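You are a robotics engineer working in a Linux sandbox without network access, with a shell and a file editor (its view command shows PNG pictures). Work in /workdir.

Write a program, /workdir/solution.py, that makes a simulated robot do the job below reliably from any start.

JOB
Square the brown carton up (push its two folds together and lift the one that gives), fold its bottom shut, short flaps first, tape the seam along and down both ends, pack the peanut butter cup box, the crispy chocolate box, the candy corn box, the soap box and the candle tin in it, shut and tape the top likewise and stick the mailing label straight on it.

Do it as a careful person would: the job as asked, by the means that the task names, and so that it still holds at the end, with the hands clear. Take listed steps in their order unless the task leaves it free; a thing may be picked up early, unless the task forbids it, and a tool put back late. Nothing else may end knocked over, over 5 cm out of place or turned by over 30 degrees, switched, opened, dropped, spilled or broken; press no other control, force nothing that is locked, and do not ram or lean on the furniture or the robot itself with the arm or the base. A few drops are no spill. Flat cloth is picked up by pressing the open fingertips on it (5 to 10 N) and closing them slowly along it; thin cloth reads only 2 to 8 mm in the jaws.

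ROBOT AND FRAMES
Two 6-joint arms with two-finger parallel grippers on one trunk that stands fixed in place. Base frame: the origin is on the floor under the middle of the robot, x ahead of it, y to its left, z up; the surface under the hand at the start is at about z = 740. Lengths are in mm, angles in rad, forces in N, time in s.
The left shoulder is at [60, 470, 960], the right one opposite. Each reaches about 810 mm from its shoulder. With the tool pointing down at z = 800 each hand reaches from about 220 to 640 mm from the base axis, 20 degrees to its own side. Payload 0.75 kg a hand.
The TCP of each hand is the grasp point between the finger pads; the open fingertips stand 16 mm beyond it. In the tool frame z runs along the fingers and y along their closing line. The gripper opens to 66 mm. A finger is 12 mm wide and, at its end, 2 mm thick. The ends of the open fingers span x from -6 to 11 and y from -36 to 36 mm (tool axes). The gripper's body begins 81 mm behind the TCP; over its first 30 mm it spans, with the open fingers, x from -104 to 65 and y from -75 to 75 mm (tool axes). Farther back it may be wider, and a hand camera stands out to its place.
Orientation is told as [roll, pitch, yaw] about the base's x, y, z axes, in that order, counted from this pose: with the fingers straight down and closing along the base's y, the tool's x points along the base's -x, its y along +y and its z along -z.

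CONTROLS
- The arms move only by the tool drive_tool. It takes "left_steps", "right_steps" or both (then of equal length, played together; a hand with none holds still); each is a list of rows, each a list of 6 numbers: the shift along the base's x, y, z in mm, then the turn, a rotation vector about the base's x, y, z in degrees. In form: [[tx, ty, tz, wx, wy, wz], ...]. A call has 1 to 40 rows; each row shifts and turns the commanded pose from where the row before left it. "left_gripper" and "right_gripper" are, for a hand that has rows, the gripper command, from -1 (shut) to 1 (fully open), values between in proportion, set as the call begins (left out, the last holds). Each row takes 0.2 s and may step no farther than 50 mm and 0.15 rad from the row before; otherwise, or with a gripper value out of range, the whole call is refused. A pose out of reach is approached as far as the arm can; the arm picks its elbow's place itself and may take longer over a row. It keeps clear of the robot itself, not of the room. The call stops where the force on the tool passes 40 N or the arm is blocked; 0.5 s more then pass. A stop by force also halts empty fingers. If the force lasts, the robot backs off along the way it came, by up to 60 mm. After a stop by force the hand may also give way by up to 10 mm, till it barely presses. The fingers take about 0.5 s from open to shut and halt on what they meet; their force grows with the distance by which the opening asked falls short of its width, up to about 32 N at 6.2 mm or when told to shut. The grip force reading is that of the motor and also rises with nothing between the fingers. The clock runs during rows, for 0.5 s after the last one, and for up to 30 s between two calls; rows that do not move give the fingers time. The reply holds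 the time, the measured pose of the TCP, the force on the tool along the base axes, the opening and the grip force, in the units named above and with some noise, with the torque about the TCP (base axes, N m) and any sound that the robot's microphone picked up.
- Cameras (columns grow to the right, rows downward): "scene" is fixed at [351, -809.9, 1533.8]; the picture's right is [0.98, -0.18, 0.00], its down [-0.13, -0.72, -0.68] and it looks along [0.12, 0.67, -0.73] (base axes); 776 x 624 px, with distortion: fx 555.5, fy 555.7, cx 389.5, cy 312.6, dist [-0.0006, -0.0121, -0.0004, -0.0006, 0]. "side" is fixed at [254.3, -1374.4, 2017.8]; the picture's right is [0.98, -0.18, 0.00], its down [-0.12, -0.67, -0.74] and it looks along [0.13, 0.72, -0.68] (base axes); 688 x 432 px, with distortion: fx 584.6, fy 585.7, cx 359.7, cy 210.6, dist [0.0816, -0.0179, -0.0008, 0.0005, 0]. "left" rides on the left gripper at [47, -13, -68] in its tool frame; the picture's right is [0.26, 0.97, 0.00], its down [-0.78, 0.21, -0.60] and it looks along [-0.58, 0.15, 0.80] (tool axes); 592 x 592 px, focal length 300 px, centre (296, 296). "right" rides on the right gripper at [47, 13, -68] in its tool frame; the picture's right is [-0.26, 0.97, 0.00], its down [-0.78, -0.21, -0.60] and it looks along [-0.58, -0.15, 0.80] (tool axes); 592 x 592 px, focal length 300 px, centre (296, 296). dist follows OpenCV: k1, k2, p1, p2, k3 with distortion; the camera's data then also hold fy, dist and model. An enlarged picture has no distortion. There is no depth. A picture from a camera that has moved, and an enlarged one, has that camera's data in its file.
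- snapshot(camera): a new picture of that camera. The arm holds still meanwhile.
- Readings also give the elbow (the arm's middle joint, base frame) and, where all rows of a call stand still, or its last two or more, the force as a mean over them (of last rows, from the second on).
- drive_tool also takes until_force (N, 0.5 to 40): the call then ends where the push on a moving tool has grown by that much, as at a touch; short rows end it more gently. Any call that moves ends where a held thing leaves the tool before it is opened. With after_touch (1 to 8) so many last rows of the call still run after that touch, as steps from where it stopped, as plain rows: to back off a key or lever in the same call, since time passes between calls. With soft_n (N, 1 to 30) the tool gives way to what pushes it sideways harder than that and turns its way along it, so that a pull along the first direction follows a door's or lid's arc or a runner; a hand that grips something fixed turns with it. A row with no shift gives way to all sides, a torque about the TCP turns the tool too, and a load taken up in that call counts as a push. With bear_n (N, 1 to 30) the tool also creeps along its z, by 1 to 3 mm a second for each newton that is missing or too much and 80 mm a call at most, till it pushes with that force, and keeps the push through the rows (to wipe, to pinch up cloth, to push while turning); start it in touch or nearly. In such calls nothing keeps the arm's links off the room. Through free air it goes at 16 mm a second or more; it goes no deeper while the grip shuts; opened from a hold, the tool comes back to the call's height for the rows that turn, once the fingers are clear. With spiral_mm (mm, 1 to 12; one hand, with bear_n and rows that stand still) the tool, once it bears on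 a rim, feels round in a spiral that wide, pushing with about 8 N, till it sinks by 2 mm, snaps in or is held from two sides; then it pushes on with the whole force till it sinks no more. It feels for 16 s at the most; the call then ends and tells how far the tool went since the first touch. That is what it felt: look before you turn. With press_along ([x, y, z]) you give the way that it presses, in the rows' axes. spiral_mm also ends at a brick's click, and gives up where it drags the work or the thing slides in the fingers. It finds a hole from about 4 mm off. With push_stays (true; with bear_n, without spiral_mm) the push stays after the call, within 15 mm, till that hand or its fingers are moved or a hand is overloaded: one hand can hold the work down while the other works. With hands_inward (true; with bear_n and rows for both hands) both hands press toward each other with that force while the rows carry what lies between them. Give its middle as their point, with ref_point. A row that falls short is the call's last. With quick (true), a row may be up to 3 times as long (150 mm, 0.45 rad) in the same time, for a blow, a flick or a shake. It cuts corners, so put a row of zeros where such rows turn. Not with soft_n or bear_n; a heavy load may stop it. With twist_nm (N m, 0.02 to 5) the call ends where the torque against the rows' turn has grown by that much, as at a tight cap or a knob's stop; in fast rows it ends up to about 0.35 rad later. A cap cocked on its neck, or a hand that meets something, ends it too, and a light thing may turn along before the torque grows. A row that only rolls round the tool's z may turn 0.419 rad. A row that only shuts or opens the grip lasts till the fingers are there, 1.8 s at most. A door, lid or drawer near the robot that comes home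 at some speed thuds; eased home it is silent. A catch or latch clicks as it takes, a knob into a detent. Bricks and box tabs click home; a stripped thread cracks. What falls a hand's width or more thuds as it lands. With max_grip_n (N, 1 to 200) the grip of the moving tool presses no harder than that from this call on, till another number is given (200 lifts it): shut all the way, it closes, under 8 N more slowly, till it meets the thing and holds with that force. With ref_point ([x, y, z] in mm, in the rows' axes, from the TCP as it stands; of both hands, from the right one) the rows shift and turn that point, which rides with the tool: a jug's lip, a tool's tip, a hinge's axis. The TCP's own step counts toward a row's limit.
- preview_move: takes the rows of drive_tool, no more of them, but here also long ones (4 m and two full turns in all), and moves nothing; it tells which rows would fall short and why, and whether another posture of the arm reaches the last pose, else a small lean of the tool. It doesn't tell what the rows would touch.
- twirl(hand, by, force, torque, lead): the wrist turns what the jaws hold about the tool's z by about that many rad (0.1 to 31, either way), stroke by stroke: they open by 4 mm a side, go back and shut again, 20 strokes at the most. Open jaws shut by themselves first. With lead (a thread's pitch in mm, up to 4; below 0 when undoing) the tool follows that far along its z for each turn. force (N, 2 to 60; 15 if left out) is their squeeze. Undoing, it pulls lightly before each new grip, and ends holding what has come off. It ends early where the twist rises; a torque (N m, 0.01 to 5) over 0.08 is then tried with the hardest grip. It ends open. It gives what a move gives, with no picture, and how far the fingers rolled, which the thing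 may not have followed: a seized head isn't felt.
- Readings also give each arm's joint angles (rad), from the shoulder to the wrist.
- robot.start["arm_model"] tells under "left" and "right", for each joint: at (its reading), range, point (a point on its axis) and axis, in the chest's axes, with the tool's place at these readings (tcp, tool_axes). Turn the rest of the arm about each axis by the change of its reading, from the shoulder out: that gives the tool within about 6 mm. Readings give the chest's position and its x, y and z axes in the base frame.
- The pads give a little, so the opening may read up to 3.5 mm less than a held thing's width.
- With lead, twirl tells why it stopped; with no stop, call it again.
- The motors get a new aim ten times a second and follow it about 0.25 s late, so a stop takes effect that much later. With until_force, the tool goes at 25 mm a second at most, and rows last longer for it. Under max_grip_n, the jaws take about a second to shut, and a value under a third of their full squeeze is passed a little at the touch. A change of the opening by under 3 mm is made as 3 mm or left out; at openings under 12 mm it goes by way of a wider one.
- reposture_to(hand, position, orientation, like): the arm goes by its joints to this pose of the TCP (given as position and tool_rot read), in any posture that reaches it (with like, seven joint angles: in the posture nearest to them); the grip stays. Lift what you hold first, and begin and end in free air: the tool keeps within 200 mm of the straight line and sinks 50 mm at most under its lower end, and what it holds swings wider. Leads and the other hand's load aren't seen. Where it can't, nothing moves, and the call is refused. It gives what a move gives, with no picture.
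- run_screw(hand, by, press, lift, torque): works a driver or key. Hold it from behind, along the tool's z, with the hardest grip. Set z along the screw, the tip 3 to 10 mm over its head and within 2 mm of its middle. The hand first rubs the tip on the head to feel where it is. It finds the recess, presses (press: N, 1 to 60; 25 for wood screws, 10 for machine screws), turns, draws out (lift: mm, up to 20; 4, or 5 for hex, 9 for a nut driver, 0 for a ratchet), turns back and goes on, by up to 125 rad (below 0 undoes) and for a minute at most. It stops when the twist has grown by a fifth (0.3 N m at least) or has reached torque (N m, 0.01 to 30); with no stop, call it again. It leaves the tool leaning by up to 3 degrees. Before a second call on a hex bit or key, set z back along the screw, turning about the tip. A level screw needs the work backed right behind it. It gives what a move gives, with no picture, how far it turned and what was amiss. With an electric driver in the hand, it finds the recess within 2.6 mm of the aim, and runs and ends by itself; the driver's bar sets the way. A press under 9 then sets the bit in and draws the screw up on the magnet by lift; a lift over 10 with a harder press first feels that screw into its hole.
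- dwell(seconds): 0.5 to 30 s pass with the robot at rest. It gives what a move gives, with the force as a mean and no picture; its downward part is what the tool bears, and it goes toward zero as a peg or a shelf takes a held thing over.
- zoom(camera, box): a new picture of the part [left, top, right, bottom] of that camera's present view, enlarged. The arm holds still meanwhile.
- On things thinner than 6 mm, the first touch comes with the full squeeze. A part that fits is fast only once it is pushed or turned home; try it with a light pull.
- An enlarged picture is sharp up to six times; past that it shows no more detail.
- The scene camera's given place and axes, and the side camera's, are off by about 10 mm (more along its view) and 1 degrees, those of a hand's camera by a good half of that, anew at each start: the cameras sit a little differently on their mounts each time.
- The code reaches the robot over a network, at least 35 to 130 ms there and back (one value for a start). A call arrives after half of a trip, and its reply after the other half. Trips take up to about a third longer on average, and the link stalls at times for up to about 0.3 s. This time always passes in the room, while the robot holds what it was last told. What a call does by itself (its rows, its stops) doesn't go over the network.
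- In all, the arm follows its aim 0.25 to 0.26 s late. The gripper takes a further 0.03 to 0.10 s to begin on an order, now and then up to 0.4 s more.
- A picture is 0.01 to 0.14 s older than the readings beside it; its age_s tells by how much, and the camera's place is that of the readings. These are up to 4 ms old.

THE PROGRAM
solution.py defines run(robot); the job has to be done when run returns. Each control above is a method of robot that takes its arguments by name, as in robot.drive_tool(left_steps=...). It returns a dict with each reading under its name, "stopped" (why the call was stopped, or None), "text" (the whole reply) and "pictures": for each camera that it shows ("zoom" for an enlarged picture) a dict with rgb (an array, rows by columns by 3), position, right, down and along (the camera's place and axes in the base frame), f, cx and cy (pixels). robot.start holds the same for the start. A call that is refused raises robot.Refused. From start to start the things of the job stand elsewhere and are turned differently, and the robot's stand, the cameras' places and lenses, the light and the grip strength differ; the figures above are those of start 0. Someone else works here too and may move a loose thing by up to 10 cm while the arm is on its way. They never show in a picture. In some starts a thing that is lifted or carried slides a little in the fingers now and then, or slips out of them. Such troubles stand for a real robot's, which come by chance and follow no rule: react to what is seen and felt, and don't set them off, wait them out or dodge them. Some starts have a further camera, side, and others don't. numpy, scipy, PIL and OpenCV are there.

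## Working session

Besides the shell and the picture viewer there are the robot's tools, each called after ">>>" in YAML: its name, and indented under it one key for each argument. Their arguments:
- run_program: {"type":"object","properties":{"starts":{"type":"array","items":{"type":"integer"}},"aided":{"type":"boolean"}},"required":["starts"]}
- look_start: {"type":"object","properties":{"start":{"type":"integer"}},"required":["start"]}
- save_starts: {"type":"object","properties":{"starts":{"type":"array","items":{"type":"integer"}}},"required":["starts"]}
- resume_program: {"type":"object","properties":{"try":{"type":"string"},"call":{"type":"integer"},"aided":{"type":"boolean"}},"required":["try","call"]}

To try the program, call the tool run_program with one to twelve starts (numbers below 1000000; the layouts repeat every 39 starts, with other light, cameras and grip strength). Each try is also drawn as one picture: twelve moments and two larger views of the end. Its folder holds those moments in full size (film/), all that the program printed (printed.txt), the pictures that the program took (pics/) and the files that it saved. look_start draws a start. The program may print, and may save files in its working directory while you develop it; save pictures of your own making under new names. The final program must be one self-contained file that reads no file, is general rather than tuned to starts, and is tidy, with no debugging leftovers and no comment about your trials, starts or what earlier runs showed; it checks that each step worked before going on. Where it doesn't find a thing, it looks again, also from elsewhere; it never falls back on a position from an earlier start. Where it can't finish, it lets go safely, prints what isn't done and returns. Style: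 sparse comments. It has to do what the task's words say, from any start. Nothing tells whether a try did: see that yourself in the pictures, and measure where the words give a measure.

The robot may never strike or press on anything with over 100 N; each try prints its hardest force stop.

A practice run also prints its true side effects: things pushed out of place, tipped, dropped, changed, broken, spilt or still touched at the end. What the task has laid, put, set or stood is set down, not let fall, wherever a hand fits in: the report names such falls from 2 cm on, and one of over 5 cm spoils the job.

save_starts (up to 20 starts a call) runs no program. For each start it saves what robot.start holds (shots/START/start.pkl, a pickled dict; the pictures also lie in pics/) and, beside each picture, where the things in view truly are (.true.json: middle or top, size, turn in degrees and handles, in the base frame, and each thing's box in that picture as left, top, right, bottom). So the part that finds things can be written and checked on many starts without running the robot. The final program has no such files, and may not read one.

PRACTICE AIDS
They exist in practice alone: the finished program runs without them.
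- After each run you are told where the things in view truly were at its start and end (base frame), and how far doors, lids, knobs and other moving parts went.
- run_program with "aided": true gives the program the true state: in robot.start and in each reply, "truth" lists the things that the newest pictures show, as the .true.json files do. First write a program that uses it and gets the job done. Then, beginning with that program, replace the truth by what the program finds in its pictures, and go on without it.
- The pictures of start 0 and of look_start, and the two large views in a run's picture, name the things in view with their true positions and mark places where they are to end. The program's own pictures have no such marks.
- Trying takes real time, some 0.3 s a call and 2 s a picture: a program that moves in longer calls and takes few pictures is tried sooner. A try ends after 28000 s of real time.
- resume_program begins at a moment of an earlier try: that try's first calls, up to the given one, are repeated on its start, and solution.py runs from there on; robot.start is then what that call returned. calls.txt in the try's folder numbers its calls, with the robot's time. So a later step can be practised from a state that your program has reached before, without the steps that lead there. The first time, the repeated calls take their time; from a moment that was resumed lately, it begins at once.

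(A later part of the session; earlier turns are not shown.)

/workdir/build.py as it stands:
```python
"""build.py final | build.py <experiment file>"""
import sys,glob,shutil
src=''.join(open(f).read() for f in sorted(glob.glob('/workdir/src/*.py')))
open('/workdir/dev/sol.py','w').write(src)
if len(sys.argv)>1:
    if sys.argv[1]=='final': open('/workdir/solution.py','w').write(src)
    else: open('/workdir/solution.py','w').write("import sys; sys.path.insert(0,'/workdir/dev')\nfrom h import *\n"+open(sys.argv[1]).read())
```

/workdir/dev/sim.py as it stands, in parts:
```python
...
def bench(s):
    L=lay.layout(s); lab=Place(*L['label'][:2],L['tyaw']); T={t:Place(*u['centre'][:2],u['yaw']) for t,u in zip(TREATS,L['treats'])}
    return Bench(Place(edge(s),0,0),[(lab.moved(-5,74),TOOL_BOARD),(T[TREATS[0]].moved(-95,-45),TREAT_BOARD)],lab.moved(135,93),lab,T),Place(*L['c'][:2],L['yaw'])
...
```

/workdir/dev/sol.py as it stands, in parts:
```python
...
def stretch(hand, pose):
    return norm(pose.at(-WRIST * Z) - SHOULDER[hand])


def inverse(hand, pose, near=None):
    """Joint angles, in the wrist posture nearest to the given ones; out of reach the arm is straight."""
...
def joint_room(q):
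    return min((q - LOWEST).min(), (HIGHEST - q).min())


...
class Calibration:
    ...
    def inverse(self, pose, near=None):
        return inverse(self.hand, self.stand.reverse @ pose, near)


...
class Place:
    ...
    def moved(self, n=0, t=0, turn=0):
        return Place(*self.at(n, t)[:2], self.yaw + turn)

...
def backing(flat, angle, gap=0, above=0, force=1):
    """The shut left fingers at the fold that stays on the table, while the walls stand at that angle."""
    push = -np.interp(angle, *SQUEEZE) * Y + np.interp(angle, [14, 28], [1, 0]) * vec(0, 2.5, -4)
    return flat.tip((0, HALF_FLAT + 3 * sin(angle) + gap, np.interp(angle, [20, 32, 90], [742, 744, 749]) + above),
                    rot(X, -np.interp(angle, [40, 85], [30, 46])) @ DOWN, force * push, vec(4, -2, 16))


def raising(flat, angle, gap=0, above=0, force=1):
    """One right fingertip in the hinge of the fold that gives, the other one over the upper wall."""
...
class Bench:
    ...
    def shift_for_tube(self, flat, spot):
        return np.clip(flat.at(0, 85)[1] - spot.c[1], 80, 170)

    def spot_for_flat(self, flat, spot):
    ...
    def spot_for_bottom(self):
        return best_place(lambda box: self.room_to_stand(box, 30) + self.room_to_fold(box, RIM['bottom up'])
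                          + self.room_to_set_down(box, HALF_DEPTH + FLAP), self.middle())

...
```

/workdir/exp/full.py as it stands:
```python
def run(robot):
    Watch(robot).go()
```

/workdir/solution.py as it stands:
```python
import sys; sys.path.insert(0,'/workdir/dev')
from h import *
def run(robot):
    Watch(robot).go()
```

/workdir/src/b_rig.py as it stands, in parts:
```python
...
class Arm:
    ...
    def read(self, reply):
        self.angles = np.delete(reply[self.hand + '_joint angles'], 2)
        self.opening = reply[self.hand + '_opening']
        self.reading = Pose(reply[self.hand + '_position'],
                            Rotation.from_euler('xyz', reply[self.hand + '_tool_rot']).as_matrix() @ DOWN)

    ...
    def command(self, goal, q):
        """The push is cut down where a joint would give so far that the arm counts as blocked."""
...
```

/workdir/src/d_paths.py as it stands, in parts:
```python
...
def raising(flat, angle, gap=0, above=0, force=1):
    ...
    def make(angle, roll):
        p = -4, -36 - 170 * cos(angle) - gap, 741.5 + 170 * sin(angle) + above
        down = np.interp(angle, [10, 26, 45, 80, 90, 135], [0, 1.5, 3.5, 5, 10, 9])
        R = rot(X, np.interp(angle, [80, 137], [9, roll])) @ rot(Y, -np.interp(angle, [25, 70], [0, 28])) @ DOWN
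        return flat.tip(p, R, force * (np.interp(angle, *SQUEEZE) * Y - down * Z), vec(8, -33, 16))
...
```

```bash
cd /workdir && cat src/e_plan.py; sed -n 1,290p src/f_job.py
```

```text
# ---------------------------------------------------------------- where to work

def best_place(wishes, start):
    """The place near the given one at which the wishes, each above zero where unmet, are met best."""
    def misfit(x):
        return norm(np.r_[np.maximum(wishes(Place(*x)), 0), 0.04 * (x - start.values) * (1, 1, 3)])
    x = start.values
    for size in (30, 12):
        simplex = x + size * vec([0, 0, 0], [1, 0, 0], [0, 1, 0], [0, 0, 0.25])
        x = minimize(misfit, x, method='Nelder-Mead', options=dict(initial_simplex=simplex, xatol=1, fatol=0.2)).x
    return Place(*x)


def strains(poses):
    return [strain(h, pose) for h in HANDS for pose in poses[h]]


def pinch_style(spot, depth):
    return easiest(lambda style: max(strain(h, pinching(h, spot, depth, style, 90, 12)) for h in HANDS), PINCHES)


def tape_track(top):
    """Up the first end, along the seam and down the other end: the roller's t and z, the handle's lean, the rips heard."""
    wall, z = HALF_T + SKIN + ROLLER, top + ROLLER
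    return ([(-wall, top - drop, -15, rips) for rips, drop in enumerate((46, 29, 10), 1)],
            [(t, z, np.interp(t, [-106, -55, 114], [-2, 15, 42]), (t + 132) // 20)
             for t in (-106, -83, -55, -20, 15, 50, 80, 114)],
            [(wall, top - drop, lean, rips) for rips, (drop, lean) in enumerate([(12, 50), (31, 48), (48, 48)], 1)])


class Bench:
    """What is known of the table and of the things on it."""

    def __init__(self, edge, boards, gun, label, treats):
        self.edge, self.boards, self.gun, self.label, self.treats = edge, boards, gun, label, treats

    def treat_outlines(self, but=None):
        return [(place, (t.length / 2, t.width / 2)) for t, place in self.treats.items() if t is not but]

    def crowding(self, place, half, overhang, margin=12):
        corners = place.corners(half)
        others = self.boards + self.treat_outlines() + [(self.gun.moved(-141, 50), (153, 62))]
        return [2 * excess for excess in [-overhang - self.edge.local(corners)[:, 0].min(),
                                          max(margin - apart(place, half, *other) for other in others)]]

    def room_to_stand(self, box, overhang):
        corners = box.corners(FOOTPRINT)
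        return self.crowding(box, FOOTPRINT, overhang) + [2 * (PLATFORM_EDGE + 8 - corners[:, 0].min()),
                                                          (-8 - self.edge.local(corners)[:, 0].min()) / 10]

    def room_to_pinch(self, box, depth, spot):
        style = pinch_style(spot, depth)
        corners = box.corners((HALF_DEPTH + FLAP, HALF_T))
        return [PLATFORM_EDGE + 8 - corners[:, 0].min()] + strains(
            both(lambda h, out: pinching(h, box, depth, style, out=out), (0, 62)))

    def room_to_fold(self, box, rim):
        return (strains(both(lambda h, angle: on_short_flap(h, box, rim, angle), (0, 150)))
                + strains(both(lambda h, angle: on_long_flap(h, box, rim, angle), (0,)))
                + strains(both(lambda h, out: caging(h, box, rim, out), (0,))))

    def room_to_set_down(self, box, depth):
        style = pinch_style(box, depth)
        return strains(both(lambda h, out: pinching(h, box, depth, style, 90, 12, out), (0,)))

    def middle(self, yaw=0):
        return Place(385, 0, yaw)

    def shift_for_tube(self, flat, spot):
        return np.clip(flat.at(0, 85)[1] - spot.c[1], 80, 170)

    def spot_for_flat(self, flat, spot):
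        def wishes(flat):
            shift, fingers = self.shift_for_tube(flat, spot), (50, HALF_FLAT + 24)
            return (self.crowding(flat, (HALF_OPEN, HALF_FLAT), 70, 3) + self.crowding(flat, fingers, 70, 0)
                    + [2 * (ROLL - flat.moved(0, -HALF_FLAT - 30).gap((52, 30), self.gun.at(*ROLL_AT)))]
                    + [max(-apart(flat, (42, HALF_FLAT + 85), *other) for other in self.treat_outlines())]
                    + [strain('left', backing(flat, 2)), strain('left', backing(flat.moved(0, -shift), 90))]
                    + [strain('right', raising(flat, 2)), strain('right', raising(flat.moved(0, -shift), 137))]
                    + self.room_to_pinch(flat.moved(0, 85 - shift), HALF_DEPTH + FLAP, spot))
        if max(wishes(flat)) <= 4:
            return flat
        return best_place(wishes, Place(425, flat.c[1], 0))

    def spot_for_bottom(self):
        return best_place(lambda box: self.room_to_stand(box, 30) + self.room_to_fold(box, RIM['bottom up'])
                          + self.room_to_set_down(box, HALF_DEPTH + FLAP), self.middle())

    def spot_for_taping(self, now, rim):
        grasp, (first_end, seam, second_end) = Grasp(10), tape_track(rim + SKIN)
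        track = [(-148, *first_end[0][1:]), seam[0], seam[2], (144, *second_end[0][1:]), second_end[-1]]

        def wishes(box):
            return (self.room_to_stand(box, 65) + self.room_to_stand(now.toward(box, 0.6), 80)
                    + [1.5 * strain('right', grasp.rolling(box, *point[:3]), grasp.loads) for point in track]
                    + [strain('left', straddling(box, rim)), strain('left', steadying(box, rim))]
                    + strains(both(lambda h, out: caging(h, box, rim, out), (0,))))
        return best_place(wishes, self.middle(54))

    def spot_for_lying(self, spot):
        def wishes(box):
            return (self.crowding(box, (HALF_DEPTH + SKIN, HALF_T), 10) + self.crowding(box.moved(-43), (94, 124), 110)
                    + self.room_to_pinch(box, HALF_DEPTH + SKIN, spot)
                    + strains(both(lambda h, out: clamping(h, box, 90, out=out), (0,))))
        return best_place(wishes, Place(max(425, spot.c[0]), spot.c[1], 0))

    def spot_for_packing(self):
        def wishes(box):
            return (self.room_to_stand(box, 45) + self.room_to_fold(box, RIM['upright'])
                    + self.room_to_set_down(box, HALF_DEPTH + SKIN)
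                    + [strain('left', stowing(treat, box, 42, 940)) for treat in TREATS[:2]]
                    + [122 - min(box.gap(FOOTPRINT, place.at()) for place in self.treats.values())])
        return best_place(wishes, self.middle())

    def spot_for_treat(self, treat, box):
        """A free and level place within easy reach of the left hand."""
        def cost(place):
            half = (treat.length / 2 + 5, 62)
            own = (treat.length / 2, treat.width / 2)
            return max([5 - self.edge.local(place.corners(own))[:, 0].min(), 40 - apart(place, half, box, FOOTPRINT)]
                       + [-apart(place, half, *other) for other in self.treat_outlines(but=treat)]
                       + [min(4 - apart(place, own, *board), 4 + board[0].gap(board[1], place.corners(own)).max())
                          for board in self.boards])
        start = self.treats[treat]
        places = [Place(x, y, bearing(SHOULDER['left'] - vec(x, y, 0)))
                  for x in range(300, 600, 15) for y in range(200, 620, 15)
                  if norm(SHOULDER['left'][:2] - (x, y)) < 540]
        return easiest(cost, sorted(places, key=lambda place: norm(place.c - start.c)))

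    def level(self, place):
        return BOARD if any(board.gap(half, place.at()) < 0 for board, half in self.boards) else TABLE


# ---------------------------------------------------------------- the job

class Job(Rig):
    def __init__(self, robot):
        super().__init__(robot)
        self.carton = self.expected = Carton(None, 'flat', 2, flap_angles(0, 0))
        self.bench = self.spot = self.gun_home = self.grasp = self.snug = self.held = self.fingers = self.wood = None
        self.attempt, self.kinds, self.finished = 0, (), set()

    # ------------------------------------------------------------ looking and moving about

    @property
    def box(self):
        return self.carton.place

    @property
    def rim(self):
        return RIM[self.carton.shape]

    def snapshot(self, hand):
        return View(self.arms[hand], self.call('snapshot', camera=hand)['pictures'][hand])

    def look(self, hands=HANDS):
        return [self.snapshot(h).prepare(self.fingers[h], self.wood[h]) for h in hands]

    def clear_height(self):
        return max(850, *(HEIGHT[carton.shape] + (-5 if min(carton.angles.values()) > 40 else 25)
                          for carton in (self.carton, self.expected)))

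    def approach(self, poses, **options):
        self.swing({h: raised(h, pose, self.clear_height()) for h, pose in poses.items()}, **options)
        self.move(poses, speed=22)
        self.settle(poses)

    def rise(self, hands=HANDS):
        for h in hands:
            self.arms[h].trim = ZERO
        self.move({h: raised(h, self.arms[h].goal, self.clear_height()) for h in hands})

    def withdraw(self, hand):
        free = Pose(self.arms[hand].goal.p + 12 * Z, self.arms[hand].goal.R)
        self.move({hand: [free, free.back(50)]}, speed=15)
        self.swing({hand: raised(hand, station(hand, 0), self.clear_height())})

    def expect(self, **changes):
        self.expected = self.carton._replace(**changes)

    def expect_flaps(self, kind, left, right):
        self.expect(angles={**self.carton.angles, (kind, 'left'): left, (kind, 'right'): right})
        self.kinds = (kind,)

    def inspect(self):
        """Both hands go to where they see the carton, and it is found anew."""
        self.rise()
        views, top = [], max(HEIGHT[self.carton.shape], HEIGHT[self.expected.shape])
        for turn in (0, 22, -18):
            self.swing(by_hand(lambda h: lookout(h, self.expected.place, top, turn)), left_gripper=1, right_gripper=1)
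            for h, arm in self.arms.items():
                if arm.adrift:
                    self.reposture(h, arm.goal)
            views += self.look()
            carton = carton_in(views, self.expected, self.carton, self.kinds)
            if carton:
                self.carton, self.expected, self.kinds = carton, carton, ()
                return views
        raise Trouble('the carton is not to be seen')

    def seek(self, hand, name, model, place, turn, z, heading):
        """Looks for a thing that may have been moved, from up to three sides."""
        views = []
        for side in (0, 35, -35):
            self.swing({hand: watching(hand, place.at(z=z), heading + side, 110, z + 245)}, **{hand + '_gripper': 1})
            views += self.look([hand])
            with contextlib.suppress(Trouble):
                return found(views, model, place, 130, turn, name, 0.5)
        return found(views, model, place, 260, turn, name)

    def survey(self):
        """Calibrates the arms by their own pictures, and finds all things."""
        views = []
        for h in HANDS:
            self.reposture(h, station(h, 0))
        for index in range(len(STATIONS)):
            self.swing(by_hand(lambda h: station(h, index, self.attempt)), left_gripper=1, right_gripper=1)
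            views += [self.snapshot(h) for h in HANDS]
        own = by_hand(lambda h: [view for view in views if view.hand == h])
        self.fingers = by_hand(lambda h: fingers_in(own[h]))
        true = calibrated(views, self.fingers, by_hand(Calibration))
        self.wood = by_hand(lambda h: wood_in(own[h], self.fingers[h]))
        things = things_in([view.prepare(self.fingers[view.hand], self.wood[view.hand]) for view in views])
        for h, calibration in calibrated(views, self.fingers, true, things.values()).items():
            self.arms[h].recalibrate(calibration)
        places = {name: search(views, model, place, 8, 2, 1) for name, (model, place) in things.items()}
        self.bench = Bench(found(views, table_edge_model(), Place(260, 0, 0), 100, 25, "table's edge", 0.3),
                           [(places['tool board'], TOOL_BOARD), (places['treat board'], TREAT_BOARD)],
                           places['tape gun'], places['label'], {treat: places[treat.name] for treat in TREATS})
        self.carton = self.expected = self.carton._replace(place=places['carton'])
        self.gun_home, self.spot = self.bench.gun, self.bench.spot_for_bottom()
        self.inspect()

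    # ------------------------------------------------------------ squaring and turning

    def slide_flat(self, spot):
        flat = self.box
        self.approach(by_hand(lambda h: on_flat(h, flat, 14)))
        self.expect(place=spot)
        self.move(by_hand(lambda h: on_flat(h, flat, 0, 6)), speed=6)
        self.move(both(lambda h, s: on_flat(h, flat.toward(spot, s), 0, 6), (0.5, 1)), speed=6, turn=1.5)
        self.move(by_hand(lambda h: on_flat(h, spot, 20)), speed=10)
        self.inspect()

    def square_up(self):
        """Pushes the folds together, lifts the right one, and shears the walls past square so that they stay."""
        for _ in range(2 * (self.carton.shape == 'flat')):
            spot = self.bench.spot_for_flat(self.box, self.spot)
            if not spot.near(self.box, 5, 2):
                self.slide_flat(spot)
        first, lying = self.carton.slant, self.carton.shape == 'flat'
        flat, height = self.box.moved(0, 85 * cos(first) - 85), (0.5, 2, -1, 3.5, -2.5)[self.attempt % 5] if lying else -4
        shift = self.bench.shift_for_tube(flat, self.spot) * (first < 60)
        left, right = self.arms.values()

        def pose(h, angle, gap=0, above=0, force=1):
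            place = flat.moved(0, -np.interp(angle, [max(first, 28), max(first, 76) + 1], [0, shift]))
            if h == 'left':
                return backing(place, angle, gap, above, force)
            return raising(place, angle, gap, above + height, force)
        self.approach(by_hand(lambda h: pose(h, first, 9, 14, 0)), left_gripper=-1, right_gripper=1)
        self.move(by_hand(lambda h: pose(h, first, 6, 0, 0)), speed=4)
        self.settle(HANDS * lying, 1.2)
        self.move(by_hand(lambda h: pose(h, first, force=0.3)), speed=3)
        if abs((left.error - right.error) @ flat.t) > 13:
            self.move(by_hand(lambda h: pose(h, first, 15, 8, 0)), speed=6)
            raise Trouble('a finger has slipped over its fold')
        self.move(by_hand(lambda h: pose(h, first)))
        if lying:
            before = (left.error - right.error) @ flat.t
            self.move(both(pose, steps(first, 22, 2)))
            if not -4.5 < (left.error - right.error) @ flat.t - before < 12:
                self.move(both(lambda h, angle: pose(h, angle, force=0.3), steps(22, first, 3)))
                self.move(by_hand(lambda h: pose(h, first, 15, 8, 0)), speed=6)
                raise Trouble('the fold does not give')
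        self.expect(place=flat.moved(0, 70 - shift), shape='tube', slant=92)
        self.move(both(pose, steps(max(first, 22), 90, 3)))
        self.move({'left': [pose('left', 90, *way, 0) for way in ((25, 10), (90, 90), (150, 190))]})
        self.move({'right': [pose('right', angle) for angle in steps(90, 137, 4)]})
        self.wait(8)
        self.move({'right': [pose('right', angle, force=angle / 50 - 1.8) for angle in steps(135, 105, 6)]
                   + [pose('right', 100, 10, 50, 0)]})
        self.inspect()

    def bear(self, loads):
        for arm in self.arms.values():
            arm.loads = loads

    def tip_up(self):
        """Takes the lying carton by its near short flaps and stands it on its far end."""
        box, spot, tube = self.box, self.spot, self.carton.shape == 'tube'
        depth = HALF_DEPTH + (FLAP if tube else SKIN)
        style = pinch_style(spot, depth)
        self.approach(by_hand(lambda h: pinching(h, box, depth, style, out=62)))
        self.move(both(lambda h, out: pinching(h, box, depth, style, out=out), (16, 0)), speed=12, turn=4)
        self.grip(HANDS, 0, 4, max_grip_n=200)
        self.expect(place=spot, shape='bottom up' if tube else 'upright')
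        self.bear([(-Z, TIP)])
        self.move(both(lambda h, angle: pinching(h, box.toward(spot, angle / 90), depth, style, angle, 18),
                       steps(0, 90, 6)), speed=14, turn=4)
        self.bear([])
        self.move(by_hand(lambda h: pinching(h, spot, depth, style, 90, -1)), speed=4)
        self.grip(HANDS, 66, 3)
        top = HEIGHT[self.expected.shape]
        self.move(by_hand(lambda h: raised(h, pinching(h, spot, depth, style, 90, out=25), top - 15)))
        self.inspect()

    def twist(self, spot, distance, turn):
        """Turns the standing carton on the table, by two of its corners, till it is that near the spot."""
        for _ in range(3):
            box, rim = self.box, self.rim
            if box.near(spot, distance, turn):
                return
            self.approach(by_hand(lambda h: caging(h, box, rim, 22, 10)))
            self.expect(place=spot)
            self.move(by_hand(lambda h: caging(h, box, rim)), speed=8)
            self.move(both(lambda h, share: caging(h, box.toward(spot, share), rim), steps(0, 1, 0.1)[1:]), speed=10, turn=3)
            self.move(by_hand(lambda h: caging(h, spot, rim, 25, 10)), speed=12)
            self.inspect()

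    def tip_over(self):
        """Clamps the carton that stands bottom up between the hands and lays it on a long side."""
        self.twist(self.bench.spot_for_bottom(), 25, 12)
        self.spot = self.bench.spot_for_packing()
        box, spot = self.box, self.bench.spot_for_lying(self.spot)
        self.approach(by_hand(lambda h: clamping(h, box, out=25)), left_gripper=0.33, right_gripper=0.33)
        self.move(both(lambda h, push: clamping(h, box, out=push[0], force=push[1]), [(3, 0), (0, 6)]), speed=6)
        self.expect(place=spot, shape='on its side', slant=92, angles=flap_angles(0, 0))
        self.bear([(-Z, TIP)])
        self.move(both(lambda h, angle: clamping(h, box.toward(spot, angle / 90), angle, 18, force=6), steps(0, 90, 6)),
                  speed=10, turn=4)
        self.bear([])
        self.move(by_hand(lambda h: clamping(h, spot, 90, force=6)), speed=4)
        self.move(both(lambda h, out: clamping(h, spot, 90, out / 3, out), (3, 30)), speed=8)
        self.inspect()

    # ------------------------------------------------------------ folding

    def fold_short_flaps(self):
        """A flap stays down only when it has been bent well past level for a while; over the treats it cannot be."""
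        self.twist(self.spot, 40, 20)
        box, rim = self.box, self.rim
        first = by_hand(lambda h: min(self.carton.angles['short', h], 85))
        depths = {'left': 100 if self.carton.shape == 'upright' else 150, 'right': 150}

        def pose(h, share, out=0):
            return on_short_flap(h, box, rim, first[h] + (depths[h] - first[h]) * share, out)
        self.approach(by_hand(lambda h: pose(h, 0, 22)))
        self.expect_flaps('short', *(0.61 * depths[h] for h in HANDS))
        self.move(both(pose, steps(0, 1, 0.05)), speed=10)
        self.wait(10)
        self.move(by_hand(lambda h: [on_short_flap(h, box, rim, depths[h] * share, 6) for share in steps(1, 0.55, 0.1)]))
        self.inspect()

    def fold_long_flaps(self):
        box, rim = self.box, self.rim
        first = by_hand(lambda h: min(self.carton.angles['long', h], 60))
        self.approach(by_hand(lambda h: on_long_flap(h, box, rim, first[h], 28)), left_gripper=-1, right_gripper=-1)
        self.expect_flaps('long', 53, 53)
        self.move(both(lambda h, s: on_long_flap(h, box, rim, first[h] + (90 - first[h]) * s), steps(0, 1, 0.08)), speed=10)
        self.hold_long_flaps(0)

    def fold_long_flaps_over_contents(self):
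        """The short flap over the treats springs back, so it is held till the near long flap lies over it."""
        box, rim, t = self.box, self.rim, 74

        def long(h, angle, **how):
            return on_long_flap(h, box, rim, angle, t=t, **how)

        def balance(angle):
            return flap_force(angle) * cos(angle)
        short, first = self.carton.angles['short', 'left'], by_hand(lambda h: min(self.carton.angles['long', h], 60))
        self.expect_flaps('long', 53, 53)
        self.expected.angles['short', 'left'] = 90
        if first['right'] < 42:
            self.approach({'left': bracing(box, rim, short, 22), 'right': long('right', first['right'], out=28)},
                          left_gripper=1, right_gripper=-1)
            self.move({'left': [bracing(box, rim, angle) for angle in steps(short, 97, 8)] + [bracing(box, rim, 97, gap=1)]},
                      speed=8)
            angles = steps(first['right'], 90, 5)
            self.move({'left': [bracing(box, rim, 97, gap=1, side=balance(angle)) for angle in angles],
                       'right': [long('right', angle) for angle in angles]}, speed=8)
            free = bracing(box, rim, 88, 4)
            self.move({'left': [free, free + 90 * box.t + 35 * Z], 'right': long('right', 90, press=4)}, speed=15)
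            self.rise(['left'])
        else:
            self.approach({'right': long('right', first['right'], out=28)}, right_gripper=-1)
            self.move({'right': [long('right', angle, press=angle / 22) for angle in steps(first['right'], 90, 5)]}, speed=8)
        self.approach({'left': long('left', first['left'], out=28)}, left_gripper=-1)
        angles = steps(first['left'], 90, 5)
        self.move({'left': [long('left', angle) for angle in angles],
                   'right': [long('right', 90, press=4, side=0.6 * balance(angle)) for angle in angles]}, speed=8)
        self.hold_long_flaps(t)

    def hold_long_flaps(self, t):
        box, rim = self.box, self.rim
        self.move(by_hand(lambda h: on_long_flap(h, box, rim, 90, press=2, t=t)))
        self.wait(10)
        self.move(both(lambda h, angle: on_long_flap(h, box, rim, angle, 6, t=t), steps(90, 40, 10)))
        self.inspect()

    # ------------------------------------------------------------ taping

    def take_gun(self):
        right, plain, model = self.arms['right'], Grasp(), gun_model()
        self.swing({'right': plain.lying(self.bench.gun, 150)})
        self.bench.gun = found(self.look(['right']), model, self.bench.gun, 130, 45, 'tape gun')
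        for _ in range(3):
            gun = self.bench.gun
            self.move({'right': plain.lying(gun, 60)})
            self.settle(['right'])
            self.bench.gun = found(self.look(['right']), model, gun, 130, 45, 'tape gun')
            if self.bench.gun.near(gun, 8, 4):
                break
        gun = self.bench.gun
        self.move({'right': plain.lying(gun, 40)}, speed=12)
        self.move({'right': plain.lying(gun)}, speed=7)
        self.settle(['right'])
        self.grip(['right'], 0, 5, max_grip_n=200)
        if not 17 < right.opening < 26:
            raise Trouble('the handle of the tape gun is not in the hand')
```

```bash
cd /workdir && sed -n 291,600p src/f_job.py; cat dev/sim.py
```

```text
        self.grasp = Grasp(4)
        right.loads = self.grasp.loads
        self.move({'right': [plain.lying(gun, above) for above in (25, 60, 100, 150)]}, speed=10)

    def return_gun(self):
        right, grasp, plain, home, top = self.arms['right'], self.grasp, Grasp(), self.gun_home, self.rim + SKIN
        t, z = self.box.local(right.goal.at(grasp.roller))[1:]
        if right.point is not TIP:
            way = [(t + 12 * np.sign(t), z + 18, np.interp(t, [-136, 136], [-10, 35]))]
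            self.move({'right': grasp.rolling(self.box, *way[0])}, speed=6)
            self.withdraw('left')
            if t > -110:
                way += [(t + 20, top + 40, 25), (0, top + 50, 20), (-110, top + 50, 10)]
            self.move({'right': [grasp.rolling(self.box, *point) for point in way]}, speed=20, turn=4)
        right.point = TIP
        self.swing({'right': plain.lying(home, 180)}, 4, 40)
        self.move({'right': [plain.lying(home, above) for above in (130, 85, 50)]}, speed=15)
        self.settle(['right'])
        self.move({'right': [plain.lying(home, above) for above in (25, 2)]}, speed=5)
        right.loads, self.grasp, self.bench.gun = [], None, home
        self.move({'right': right.goal})
        self.grip(['right'], 66, 4)
        self.move({'right': [plain.lying(home, above) for above in (30, 70, 120)]}, speed=15)

    def hold_gun(self, twist):
        right = self.arms['right']
        self.grasp = Grasp(self.grasp.pivot, self.grasp.slide, twist)
        right.point, right.loads = self.grasp.roller, self.grasp.loads

    def roll(self, points, force=ZERO, steer=()):
        """Rolls the gun through the points while the left hand pushes against it; the opening tells how far it twists."""
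        left, right = self.arms.values()
        self.move({'left': Pose(left.goal.p, left.goal.R, left.goal.F * Z - 0.7 * force[1] * self.box.t),
                   'right': [self.grasp.rolling(self.box, *point, force) for point in points]}, speed=5, turn=1.6)
        if right.error[2] > 14:
            raise Trouble('the roller has left its track')
        self.hold_gun(4.3 * np.clip(right.opening - self.snug, 0, 2.2) * np.sign(130 - points[-1][0]))
        self.correct('right', [self.box.n, *steer], 0.5)

    def lay(self, track, inward, force, steer=()):
        """The tape rips off the roll every 20 mm; where that is not heard, the gun goes a little farther and presses harder."""
        ahead = vec(*cross(X, inward)[1:], 0)
        for *point, rips in track:
            for nudge in range(3):
                self.roll([point + 2 * nudge * ahead], (force + 1.3 * nudge) * inward, steer)
                if self.heard.count('rip') >= rips:
                    break

    def face_wall(self, point, side):
        t, z, lean = point[:3]
        self.move({'right': self.grasp.rolling(self.box, t + 11 * side, z, lean)}, speed=10, turn=3)
        self.settle(['right'], 3)

    def run_tape(self):
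        box, rim, right = self.box, self.rim, self.arms['right']
        top = rim + SKIN
        first_end, seam, second_end = tape_track(top)
        self.swing({'right': self.grasp.rolling(box, -175, max(top - 30, 875), 0),
                    'left': watching('left', box.at(0, -130, top), box.yaw + 75, 290, top + 190)}, 4, 40)
        views = self.look()
        self.grasp, self.snug = grasp_in(views, views[1].tool), right.opening
        self.hold_gun(0)
        self.approach({'left': straddling(box, rim, 56)})
        self.move({'left': straddling(box, rim, 0, 10)}, speed=7)
        self.expect_flaps('long', 90, 90)

        t, z, lean = first_end[0][:3]
        self.face_wall(first_end[0], -1)
        self.roll([(t - 3, z, lean)], steer=[Z])
        self.heard = ''
        self.lay(first_end, Y, 5, [Z])
        z = seam[0][1]
        self.hold_gun(0)
        self.roll([(-139, top - 6, lean), (-139, z + 12, -10)])
        self.roll([(-108, z + 10, -3)], steer=[box.t])
        right.trim, self.heard = right.trim * (1, 1, 0), ''
        self.lay(seam[:3], -Z, 9)
        if 'rip' not in self.heard:
            raise Trouble('no tape comes off the roll')
        self.withdraw('left')
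        self.lay(seam[3:], -Z, 9)
        self.roll([(116, z + 8, 42), (148, z + 8, 42)])

        t, z, lean = second_end[0][:3]
        self.face_wall(second_end[0], 1)
        self.approach({'left': steadying(box, rim, 14)})
        self.move({'left': steadying(box, rim, 0, 10)}, speed=6)
        self.roll([(t + 3, z, lean)], steer=[Z])
        self.heard = ''
        self.lay(second_end[:1], -Y, 5, [Z])
        self.roll([(t + 6, z, lean)])
        self.lay(second_end[1:], -Y, 5, [Z])
        self.heard = ''
        for lean in (36, 32, 28):
            if 'snap' not in self.heard:
                self.roll([(t, top - 43, lean)], -5 * Y, [Z])

    def tape(self):
        self.twist(self.bench.spot_for_taping(self.box, self.rim), 16, 8)
        self.take_gun()
        self.run_tape()
        self.return_gun()
        views, top = self.inspect(), self.rim + SKIN
        self.swing(by_hand(lambda h: facing_end(h, self.box, top)))
        if bare_spots(views + self.look(), self.box, top) > (self.attempt > 1):
            raise Trouble('the tape does not cover the seam and both ends')
        self.carton.angles.update(flap_angles(92, 90))
        self.finished.add(self.carton.shape)

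    # ------------------------------------------------------------ packing

    def pick(self, treat, lean):
        """Comes down on the treat, looking once more from just above it."""
        left, treats = self.arms['left'], self.bench.treats
        for _ in range(4):
            place, level = treats[treat], self.bench.level(treats[treat])
            yaw = grasp_heading(treat, place)
            pose = holding(treat, place.at(z=level), rot(Z, 120 + wrap(yaw - 120, 180) if lean == treat.lean else yaw), lean)
            if norm((left.goal.p - pose.p)[:2]) > 20:
                self.move({'left': raised('left', left.goal, 860)})
                self.swing({'left': raised('left', pose, 860)})
            self.move({'left': pose + 42 * Z})
            self.settle(['left'])
            treats[treat] = found(self.look(['left']), treat_model(treat, level), place, 130, treat_turn(treat), treat.name)
            if norm(treats[treat].c - place.c) < 3 and abs(wrap(treats[treat].yaw - place.yaw, 180)) < 5:
                break
        self.move({'left': pose}, speed=8)
        if left.error[2] < -7:
            raise Trouble(f'a finger has landed on the {treat.name}')
        self.grip(['left'], 0, 3, max_grip_n=18)
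        self.held = treat
        self.check_held()
        self.move({'left': pose + 55 * Z}, speed=12)
        self.check_held()

    def check_held(self):
        if not -5 < self.arms['left'].opening - self.held.width < 3:
            raise Trouble(f'the {self.held.name} is not in the hand')

    def put_down(self, lean):
        """Sets the treat that is held down on a free spot near the left shoulder."""
        treat, spot = self.held, self.bench.spot_for_treat(self.held, self.box)
        R = self.arms['left'].goal.R @ leaning(0, lean).T if lean == treat.lean else spot.R
        pose = holding(treat, spot.at(z=self.bench.level(spot)), rot(Z, spot.yaw + 180 * (R[:, 0] @ spot.n < 0)), lean)
        self.move({'left': [raised('left', pose + 55 * Z, self.arms['left'].tip[2]), pose + 12 * Z]}, speed=18)
        self.settle(['left'])
        self.move({'left': pose + -Z}, speed=4)
        self.held, self.bench.treats[treat] = None, spot
        self.grip(['left'], 66, 3)
        self.move({'left': pose + 70 * Z})

    def pack(self, treat):
        place = self.bench.treats[treat]
        place = self.seek('left', treat.name, treat_model(treat, self.bench.level(place)), place, treat_turn(treat), 765,
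                          bearing(SHOULDER['left'] - place.at()))
        self.bench.treats[treat], R = place, rot(Z, grasp_heading(treat, place))
        lean = easiest(lambda lean: strain('left', holding(treat, place.at(z=BOARD), R, lean)) - 8, range(0, 50, 4))
        if lean:
            self.pick(treat, lean + 4.5)
            self.put_down(lean + 4.5)
        self.pick(treat, treat.lean)
        box, floor, entry = self.box, TABLE + 7.5 + treat.base, 42 + treat.offset
        self.move({'left': raised('left', self.arms['left'].goal, 975)})
        self.swing({'left': stowing(treat, box, entry, 942)})
        self.settle(['left'])
        self.check_held()
        self.move({'left': stowing(treat, box, entry if treat.offset else treat.t, floor + 40)}, speed=20)
        self.move({'left': stowing(treat, box, treat.t - 8, floor + 8)}, speed=10)
        self.settle(['left'])
        self.move({'left': stowing(treat, box, treat.t, floor - 1)}, speed=4)
        self.check_held()
        self.held = None
        self.grip(['left'], treat.width + 9, 3)
        self.move({'left': stowing(treat, box, treat.t, floor + 25)}, speed=8)
        self.move({'left': stowing(treat, box, entry if treat.offset else treat.t, floor + 60)}, left_gripper=1)
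        views = self.look(['left'])
        self.move({'left': stowing(treat, box, entry, 938)})
        found(views, treat_model(treat, floor), box.moved(treat.n, treat.t, 90), 30, treat_turn(treat) / 3, treat.name, 0.25)
        del self.bench.treats[treat]
        self.finished.add(treat)
        self.inspect()

    # ------------------------------------------------------------ labelling

    def label(self):
        top, spot, label = self.rim + SKIN, self.box.moved(-40, 0, 90), self.bench.label
        label = self.bench.label = self.seek('right', 'label', label_model(), label, 40, LABEL_Z, label.yaw + 180)
        self.approach({'right': holding_label(label, LABEL_Z, 35)}, right_gripper=0.55)
        self.move({'right': holding_label(label, LABEL_Z, 0, -2)}, speed=8)
        self.settle(['right'], 1.5)
        self.grip(['right'], 0, 4, max_grip_n=200)
        self.move({'right': [holding_label(label, LABEL_Z, *way) for way in ((-5, 20), (-14, 55), (-14, 115))]}, speed=10)
        self.swing({'right': holding_label(spot, top, -24, 95), 'left': patting(spot, top, 90, 110)})
        self.move({'right': holding_label(spot, top, -24, 66)})
        self.settle(['right'], 1.5)
        views = self.look()
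        hold = hold_in(views, views[1].tool)

        def laying(*ways):
            return {'right': [holding_label(spot, top, *way, hold) for way in ways]}
        self.move(laying((-24, 66)))
        self.settle(['right'], 1.5)
        self.move(laying((-24, 55), (-12, 35), (-4, 18), (0, 2)), speed=5)
        self.move({'left': patting(spot, top, 38, 15)}, left_gripper=0.3)
        self.pat(spot, 38)
        self.pat(spot, 0)
        self.grip(['right'], 16)
        self.move(laying((30, 0), (60, 10)), speed=6)
        self.move(laying((110, 90)))
        self.pat(spot, -38)
        stuck = found(self.inspect(), stuck_label_model(top), spot, 40, 30, 'label on the carton')
        print(f'The label is {abs(wrap(stuck.yaw - self.box.yaw, 90)):.1f} degrees off straight.')
        self.finished.add('label')

    def pat(self, spot, along):
        top = self.rim + SKIN
        self.move({'left': [raised('left', self.arms['left'].goal, top + 20), patting(spot, top, along, 20)]}, speed=12)
        self.move({'left': patting(spot, top, along, 0, 6)}, speed=7)

    # ------------------------------------------------------------ the steps

    def let_go(self):
        """Puts down what the hands hold, and takes them clear of the carton."""
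        left, right = self.arms.values()
        if self.grasp and right.opening > 17:
            self.return_gun()
        if self.held and abs(left.opening - self.held.width) < 5:
            self.rise(['left'])
            self.put_down(self.held.lean)
        if self.held:
            self.bench.treats[self.held] = Place(*left.tip[:2], 0)
        self.grasp = self.held = None
        for arm in self.arms.values():
            arm.loads, arm.point, arm.trim = [], TIP, ZERO
        self.move(by_hand(lambda h: self.arms[h].goal.back(0)))
        self.grip(HANDS, 66, 3)
        self.move(by_hand(lambda h: self.arms[h].goal.back(25) + 10 * Z), speed=8)
        self.rise()

    def goals(self):
        """What is to be done, in its order; whether it is done; and the action that does it."""
        stage, angles = SHAPES.index(self.carton.shape), self.carton.angles

        def folded(shape, kind, left, right):
            bent = angles[kind, 'left'] > left and angles[kind, 'right'] > right
            return stage > SHAPES.index(shape) or self.carton.shape == shape and bent
        return [('find the things', self.bench is not None, self.survey),
                ('square the carton up', self.carton.slant > 80, self.square_up),
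                ('stand it bottom up', stage >= 2, self.tip_up),
                ("fold the bottom's short flaps", folded('bottom up', 'short', 87, 87), self.fold_short_flaps),
                ("fold the bottom's long flaps", folded('bottom up', 'long', 42, 42), self.fold_long_flaps),
                ('tape the bottom', 'bottom up' in self.finished, self.tape),
                ('lay the carton on its side', stage >= 3, self.tip_over),
                ('stand it upright', stage == 4, self.tip_up),
                *[(f'pack the {treat.name}', treat in self.finished, functools.partial(self.pack, treat)) for treat in TREATS],
                ("fold the top's short flaps", folded('upright', 'short', 40, 87), self.fold_short_flaps),
                ("fold the top's long flaps", folded('upright', 'long', 42, 42), self.fold_long_flaps_over_contents),
                ('tape the top', 'upright' in self.finished, self.tape),
                ('stick the label on', 'label' in self.finished, self.label)]

    def work_on(self, name, action):
        try:
            action()
        except Trouble as trouble:
            print(f'Trying to {name}: {trouble}')
            for _ in range(3):
                with contextlib.suppress(Trouble):
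                    self.let_go()
                    if self.bench:
                        self.inspect()
                    return

    def work(self):
        tries = collections.Counter()
        while left := [(name, action) for name, done, action in self.goals() if not done]:
            name, action = left[0]
            if tries[name] == 7:
                return [name for name, _ in left]
            self.attempt = tries[name]
            tries[name] += 1
            self.work_on(name, action)


def run(robot):
    undone = Job(robot).work()
    print('Not done: ' + ', '.join(undone) + '.' if undone else 'The job is done.')
"""kinematic + collision dry run of the job: sim.py [starts]"""
import sys,os; sys.path.insert(0,'/workdir/dev')
from sol import *
import sol, lay, inspect as insp
np.set_printoptions(precision=1, suppress=True, linewidth=220)
def bench(s):
    L=lay.layout(s); lab=Place(*L['label'][:2],L['tyaw']); T={t:Place(*u['centre'][:2],u['yaw']) for t,u in zip(TREATS,L['treats'])}
    return Bench(Place(edge(s),0,0),[(lab.moved(-5,74),TOOL_BOARD),(T[TREATS[0]].moved(-95,-45),TREAT_BOARD)],lab.moved(135,93),lab,T),Place(*L['c'][:2],L['yaw'])
def edge(s):
    import json; return json.load(open('/workdir/dev/edges.json'))[str(s)]
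def boxpts(lo,hi,n=(3,3,2)): return np.array(list(itertools.product(*[np.linspace(a,b,k) for a,b,k in zip(lo,hi,n)])))
BODY=[((-34,-75,-100),(25,75,-72)),((-113,-25,-140),(-60,25,-92)),((25,-12,-96),(65,25,-73)),((-35,-35,-230),(35,35,-100))]
def handpts(o):
    f=[(x,s*(o/2+y),z) for s in(1,-1) for x,y,z in((-1,1.5,16),(9,1.5,16),(-14,12,-20),(17,12,-12),(-27,26,-55),(24,20,-38),(29,26,-52))]
    return np.vstack([f]+[boxpts(*b,(3,5,2) if i==0 else (3,2,3)) for i,b in enumerate(BODY)])
GUN=np.array([ROLL_AT+(54*cos(a),54*sin(a),z) for a in range(0,360,30) for z in(-27,27)]+[(x,y,z) for x in(-294,-230) for y in(23,43) for z in(-15,15)]+[(0,0,-25),(0,0,25),(-12,25,25),(-12,25,-25)])
def depth(P,lo,hi): return np.minimum(P-lo,np.array(hi)-P).min(1).max()
sol.carton_in=lambda v,e,b,k:e; sol.found=lambda v,m,g,*a:g; sol.grasp_in=lambda *a:Grasp(10,vec(5,0,4)); sol.hold_in=lambda *a:Pose(ON_LABEL.p-(8,6,0),ON_LABEL.R); sol.bare_spots=lambda *a:0; sol.print=lambda *a:0
class Mock:
    def __init__(s,n):
        import pickle; s.start=pickle.load(open(f'/workdir/shots/{n}/start.pkl','rb')); s.t=0; s.o=by_hand(lambda h:66); s.calls=0; s.pics=0
class Sim(Job):
    def __init__(s,n):
        s.n=n; super().__init__(Mock(n)); s.issues={}; s.B,s.flat=bench(n); s.target=None; s.notes=[]
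    def where(s): return next(f'{f.function}@{f.lineno}' for f in insp.stack(0) if f.function in vars(Job) and f.function not in('approach','rise','roll','pat','look','lay','face_wall'))+':'+s.carton.shape[:3]
    def issue(s,k,v):
        k=s.w+' '+k; s.issues[k]=max(s.issues.get(k,-1e9),v)
    def call(s,c,**k):
        s.robot.calls+=1; s.robot.t+=k.get('seconds',0); return dict(stopped=None)
    def look(s,hands=HANDS): s.robot.pics+=len(hands); return [type('V',(),dict(tool=None))]*2
    def reposture(s,h,goal,near=None): a=s.arms[h]; a.goal=goal; a.q=a.angles=inverse(h,goal,near); a.sent=a.command(goal,a.q)
    def survey(s):
        for h in HANDS: s.reposture(h,station(h,0))
        for i in range(len(STATIONS)): s.swing(by_hand(lambda h:station(h,i,int(os.environ.get('ROUND',0)))))
        s.bench=s.B; s.carton=s.expected=s.carton._replace(place=s.flat); s.gun_home,s.spot=s.bench.gun,s.bench.spot_for_bottom(); s.inspect()
    def inspect(s):
        f=insp.stack(0)[1].function
        if f in('twist','slide_flat','tip_over','tip_up'): s.notes.append(f[:5]+str(s.expected.place))
        return Job.inspect(s)
    def pick(s,t,l): s.target=t; Job.pick(s,t,l)
    def work_on(s,n,a): a()
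    heard=property(lambda s:'snap'+'rip'*20,lambda s,v:None)
    def drive(s,paths,**k):
        s.w=s.where(); n=len(next(iter(paths.values()))); s.robot.t+=n*.2+.6; s.robot.calls+=1
        for h in paths:
            if h+'_gripper' in k:
                o=(k[h+'_gripper']+1)*33
                if o==0 and 'take_gun' in s.w: o=22
                if o==0 and 'pick' in s.w: o=s.target.width
                s.arms[h].opening=o
        for i in range(n):
            for h in paths:
                a=s.arms[h]; q0=a.q; sent=a.sent; g=paths[h][i]
                q=inverse(h,g,a.q); a.goal,a.q,a.angles=g,q,q
                if np.abs(q-q0).max()>.3: s.issue(h[0]+' jump',np.abs(q-q0).max())
                if joint_room(q)<.08: s.issue(h[0]+f' limit{np.argmin(np.minimum(q-LOWEST,HIGHEST-q))+1}',-joint_room(q))
                if q[4]<.15: s.issue(h[0]+' q5',-q[4])
                if stretch(h,g)>590: s.issue(h[0]+' reach',stretch(h,g))
                M=shoulder_moment(h,q,a.loads)
                if M>1.51: s.issue(h[0]+' M',M*100)
            if s.bench is None: continue
            P={h:a.goal.p+handpts(a.opening)@a.goal.R.T for h,a in s.arms.items()}
            if s.grasp: g=s.arms['right'].goal; P['gun']=g.at(s.grasp.roller)+GUN@(g.R@s.grasp.R).T
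            B=s.bench
            obs=[('platform',Place(0,0,0),(-300,-700,700),(178,700,832)),('feeder',B.label,(-33,-60,740),(85,60,821)),('card',B.label,(270,249,740),(460,669,760))]+[('card',B.label,(270+.36*z,249,740),(400,669,740+z)) for z in(70,140,200,265)]
            if not s.grasp: obs+=[('roll',B.gun,(-159,36,740),(-59,80,804)),('roll',B.gun,(-131,8,740),(-87,108,804)),('roll',B.gun,(-147,20,740),(-71,96,804)),('handle',B.gun,(-294,23,740),(-167,43,790))]
            obs+=[(t.name[:4],p,(-t.length/2,-t.width/2,740),(t.length/2,t.width/2,746+t.height)) for t,p in B.treats.items() if not(t is s.target and s.w[:4] in('pick','pack','put_'))]
            free=[f.function for f in insp.stack(0)[:6]]
            if 'swing' in free or s.w[:4] in('take','retu','pick','put_','seek'):
                H=s.clear_height()-25; hf={'flat':(137,205),'tube':(137,124),'on its side':(137,124)}.get(s.carton.shape,FOOTPRINT)
                if s.w[:4] not in('insp',) and s.carton.shape!='flat' and len(paths)+(s.w[:4]!='fold')>1: obs.append(('carton',s.box,(-hf[0],-hf[1],740),(*hf,H if not(s.w[:3] in('lab','run','ret','wit')) else s.rim+2)))
            for h,p in P.items():
                if i%2 and i<n-1: continue
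                for name,pl,lo,hi in obs:
                    if name=='carton' and h=='gun' and s.w[:3]=='wit': continue
                    if name in('handle','roll') and s.w[:4] in('take','retu') and h=='right': continue
                    d=depth(pl.local(p),lo,hi)
                    if d>-3: s.issue(f'{h[0]} hits {name}',d)
                if p[:,2].min()<738: s.issue(h[0]+' table',740-p[:,2].min())
                o='left' if h!='left' else 'right'; g=s.arms[o].goal; loc=(p-g.p)@g.R
                d=max(depth(loc,*b) for b in BODY+[((-20,-s.arms[o].opening/2-12,-72),(20,s.arms[o].opening/2+12,10))])
                if d>-8: s.issue(h[0]+' hits other hand',d)
    def settle(s,*a,**k): s.robot.t+=.8; s.robot.calls+=1
if __name__=='__main__':
    import time; tot={}
    for n in [int(a) for a in sys.argv[1:] if a.isdigit()] or range(39):
        t0=time.time(); j=Sim(n)
        assert not j.work()
        if '-v' in sys.argv: print(n,f't={j.robot.t:.0f} calls={j.robot.calls} pics={j.robot.pics} cpu={time.time()-t0:.0f}',j.flat,*[x.replace(' turned','') for x in j.notes])
        for k,v in j.issues.items(): tot.setdefault(k,[]).append((v,n))
    for k,v in sorted(tot.items()): print(k,len(v),' '.join(f'{n}:{x:.3g}' for x,n in sorted(v)[::-1][:7]))
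```

```bash
cd /workdir && python3 - <<'E'
s=open('dev/sim.py').read()
s=s.replace("a.sent=a.command(goal,a.q)\n","a.sent=a.command(goal,a.q); a.adrift=False\n")
open('dev/sim.py','w').write(s)
E
python3 build.py exp/full.py; time ./py dev/sim.py 28 36 29 4 18 13 -v 2>&1 | cut -c1-220 | tail -50
```

```text
Traceback (most recent call last):
  File "/workdir/dev/sim.py", line 88, in <module>
    assert not j.work()
               ~~~~~~^^
  File "/workdir/dev/sol.py", line 1840, in work
    self.work_on(name, action)
    ~~~~~~~~~~~~^^^^^^^^^^^^^^
  File "/workdir/dev/sim.py", line 41, in work_on
    def work_on(s,n,a): a()
                        ~^^
  File "/workdir/dev/sol.py", line 1415, in square_up
    self.move(both(pose, steps(max(first, 22), 90, 3)))
    ~~~~~~~~~^^^^^^^^^^^^^^^^^^^^^^^^^^^^^^^^^^^^^^^^^^
  File "/workdir/dev/sol.py", line 318, in move
    self.arms[h].check(path)
    ~~~~~~~~~~~~~~~~~~^^^^^^
  File "/workdir/dev/sol.py", line 256, in check
    raise Trouble(f'the {self.hand} hand cannot reach {goal.p.round()}')
sol.Trouble: the right hand cannot reach [486. -12. 835.]
real	0m4.557s
user	0m3.591s
sys	0m0.213s
```

```bash
cd /workdir && cat > dev/t3.py <<'E'
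import sys; sys.path.insert(0,'/workdir/dev')
from sim import *
for n in range(39):
    B,flat=bench(n); spot=B.spot_for_bottom(); f=B.spot_for_flat(flat,spot); f=B.spot_for_flat(f,spot); sh=B.shift_for_tube(f,spot)
    S=[];R=[]
    for a in (2,22,40,60,76,80,90,110,137):
        p=raising(f.moved(0,-np.interp(a,[28,77],[0,sh])),a); S.append(stretch('right',p)); R.append(joint_room(inverse('right',p)))
    L=[stretch('left',backing(f.moved(0,-np.interp(a,[28,77],[0,sh])),a)) for a in (2,60,90)]
    if max(S)>575 or min(R)<.15 or max(L)>580: print(n,flat,'->',f,f'sh{sh:.0f}',np.array(S).round(),f'{min(R):.2f}',np.round(L), spot)
E
./py dev/t3.py
```

```text
9 (410.9, 14.1) turned -20.0 -> (541.3, 10.0) turned 4.4 sh95 [571. 580. 557. 528. 520. 526. 538. 558. 574.] 0.20 [485. 500. 506.] (385.0, 0.0) turned 0.0
28 (371.6, 130.6) turned -7.0 -> (490.7, 148.5) turned -3.2 sh170 [590. 603. 576. 537. 519. 526. 538. 558. 571.] 0.06 [453. 459. 468.] (382.8, 31.9) turned 2.0
36 (389.0, 140.0) turned 0.0 -> (492.1, 147.1) turned -3.4 sh170 [590. 602. 575. 536. 518. 525. 538. 558. 571.] 0.06 [456. 462. 470.] (385.4, 30.5) turned 0.0
```

```bash
cd /workdir && sed -i 's/rot(Y, -np.interp(angle, \[25, 70\], \[0, 28\]))/rot(Y, -np.interp(angle, [10, 62], [0, 28]))/' src/d_paths.py && python3 build.py exp/full.py && ./py dev/t3.py; (./py dev/sim.py $(seq 0 19) > v/sim_a.txt 2>&1 & ./py dev/sim.py $(seq 20 38) > v/sim_b.txt 2>&1; wait); cut -c1-200 v/sim_a.txt v/sim_b.txt
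```

```text
28 (371.6, 130.6) turned -7.0 -> (490.7, 148.5) turned -3.2 sh170 [590. 587. 560. 525. 519. 526. 538. 558. 571.] 0.08 [453. 459. 468.] (382.8, 31.9) turned 2.0
36 (389.0, 140.0) turned 0.0 -> (492.1, 147.1) turned -3.4 sh170 [590. 586. 559. 525. 518. 525. 538. 558. 571.] 0.09 [456. 462. 470.] (385.4, 30.5) turned 0.0
pick@1679:upr l jump 2 13:0.363 18:0.357
pick@1679:upr l reach 1 18:591
put_down@1704:upr l q5 2 18:0.0313 13:-0.107
put_down@1706:upr l q5 2 18:0.062 13:-0.0763
put_down@1708:upr l q5 2 18:0.062 13:-0.0763
put_down@1709:upr l q5 2 18:0.00528 13:-0.133
return_gun@1569:bot l hits carton 20 19:3.21 18:3.21 17:3.21 16:3.21 15:3.21 14:3.21 13:3.21
return_gun@1569:upr l hits carton 20 7:3.21 0:3.21 19:3.21 18:3.21 17:3.21 16:3.21 15:3.21
return_gun@1578:bot g table 20 2:27.3 9:23 19:19.6 18:19.6 17:19.6 16:19.6 15:19.6
return_gun@1578:upr g table 20 2:27.3 9:23 19:19.6 18:19.6 17:19.6 16:19.6 15:19.6
run_tape@1633:bot r reach 20 2:599 9:599 8:599 6:599 15:599 3:599 1:599
run_tape@1634:bot r reach 20 2:596 9:596 8:596 6:596 15:596 3:596 1:596
seek@1343:upr l reach 2 18:605 13:601
square_up@1399:fla l hits card 1 9:7.66
square_up@1400:fla l hits card 1 9:10.6
square_up@1402:fla l hits card 1 9:16.4
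square_up@1406:fla l hits card 1 9:16.4
square_up@1409:fla l hits card 1 9:16.4
square_up@1415:fla l hits cand 2 4:0.637 10:-0.631
square_up@1415:fla l hits card 1 9:21.4
square_up@1415:fla l hits cris 1 7:-1.26
square_up@1415:fla l hits pean 1 4:-1.36
square_up@1416:fla l hits card 1 9:19.2
square_up@1416:fla l hits cris 1 7:-1.77
take_gun@1562:bot g table 2 2:11.9 9:7.13
take_gun@1562:upr g table 2 2:11.9 9:7.13
tip_up@1432:tub l hits carton 7 10:1.15 7:0.895 19:-1.1 13:-1.66 15:-2.14 8:-2.93 1:-2.98
tip_up@1432:tub r hits carton 4 0:-0.196 14:-1.62 2:-2.53 4:-2.76
tip_up@1433:tub l hits platform 1 7:-2.66
Traceback (most recent call last):
  File "/workdir/dev/sim.py", line 88, in <module>
    assert not j.work()
               ~~~~~~^^
  File "/workdir/dev/sol.py", line 1840, in work
    self.work_on(name, action)
    ~~~~~~~~~~~~^^^^^^^^^^^^^^
  File "/workdir/dev/sim.py", line 41, in work_on
    def work_on(s,n,a): a()
                        ~^^
  File "/workdir/dev/sol.py", line 1660, in tape
    self.run_tape()
    ~~~~~~~~~~~~~^^
  File "/workdir/dev/sol.py", line 1633, in run_tape
    self.roll([(-139, top - 6, lean), (-139, z + 12, -10)])
    ~~~~~~~~~^^^^^^^^^^^^^^^^^^^^^^^^^^^^^^^^^^^^^^^^^^^^^^
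  File "/workdir/dev/sol.py", line 1592, in roll
    self.move({'left': Pose(left.goal.p, left.goal.R, left.goal.F * Z - 0.7 * force[1] * self.box.t),
    ~~~~~~~~~^^^^^^^^^^^^^^^^^^^^^^^^^^^^^^^^^^^^^^^^^^^^^^^^^^^^^^^^^^^^^^^^^^^^^^^^^^^^^^^^^^^^^^^^
  File "/workdir/dev/sol.py", line 318, in move
    self.arms[h].check(path)
    ~~~~~~~~~~~~~~~~~~^^^^^^
  File "/workdir/dev/sol.py", line 256, in check
    raise Trouble(f'the {self.hand} hand cannot reach {goal.p.round()}')
sol.Trouble: the right hand cannot reach [ 525.  -59. 1135.]
```

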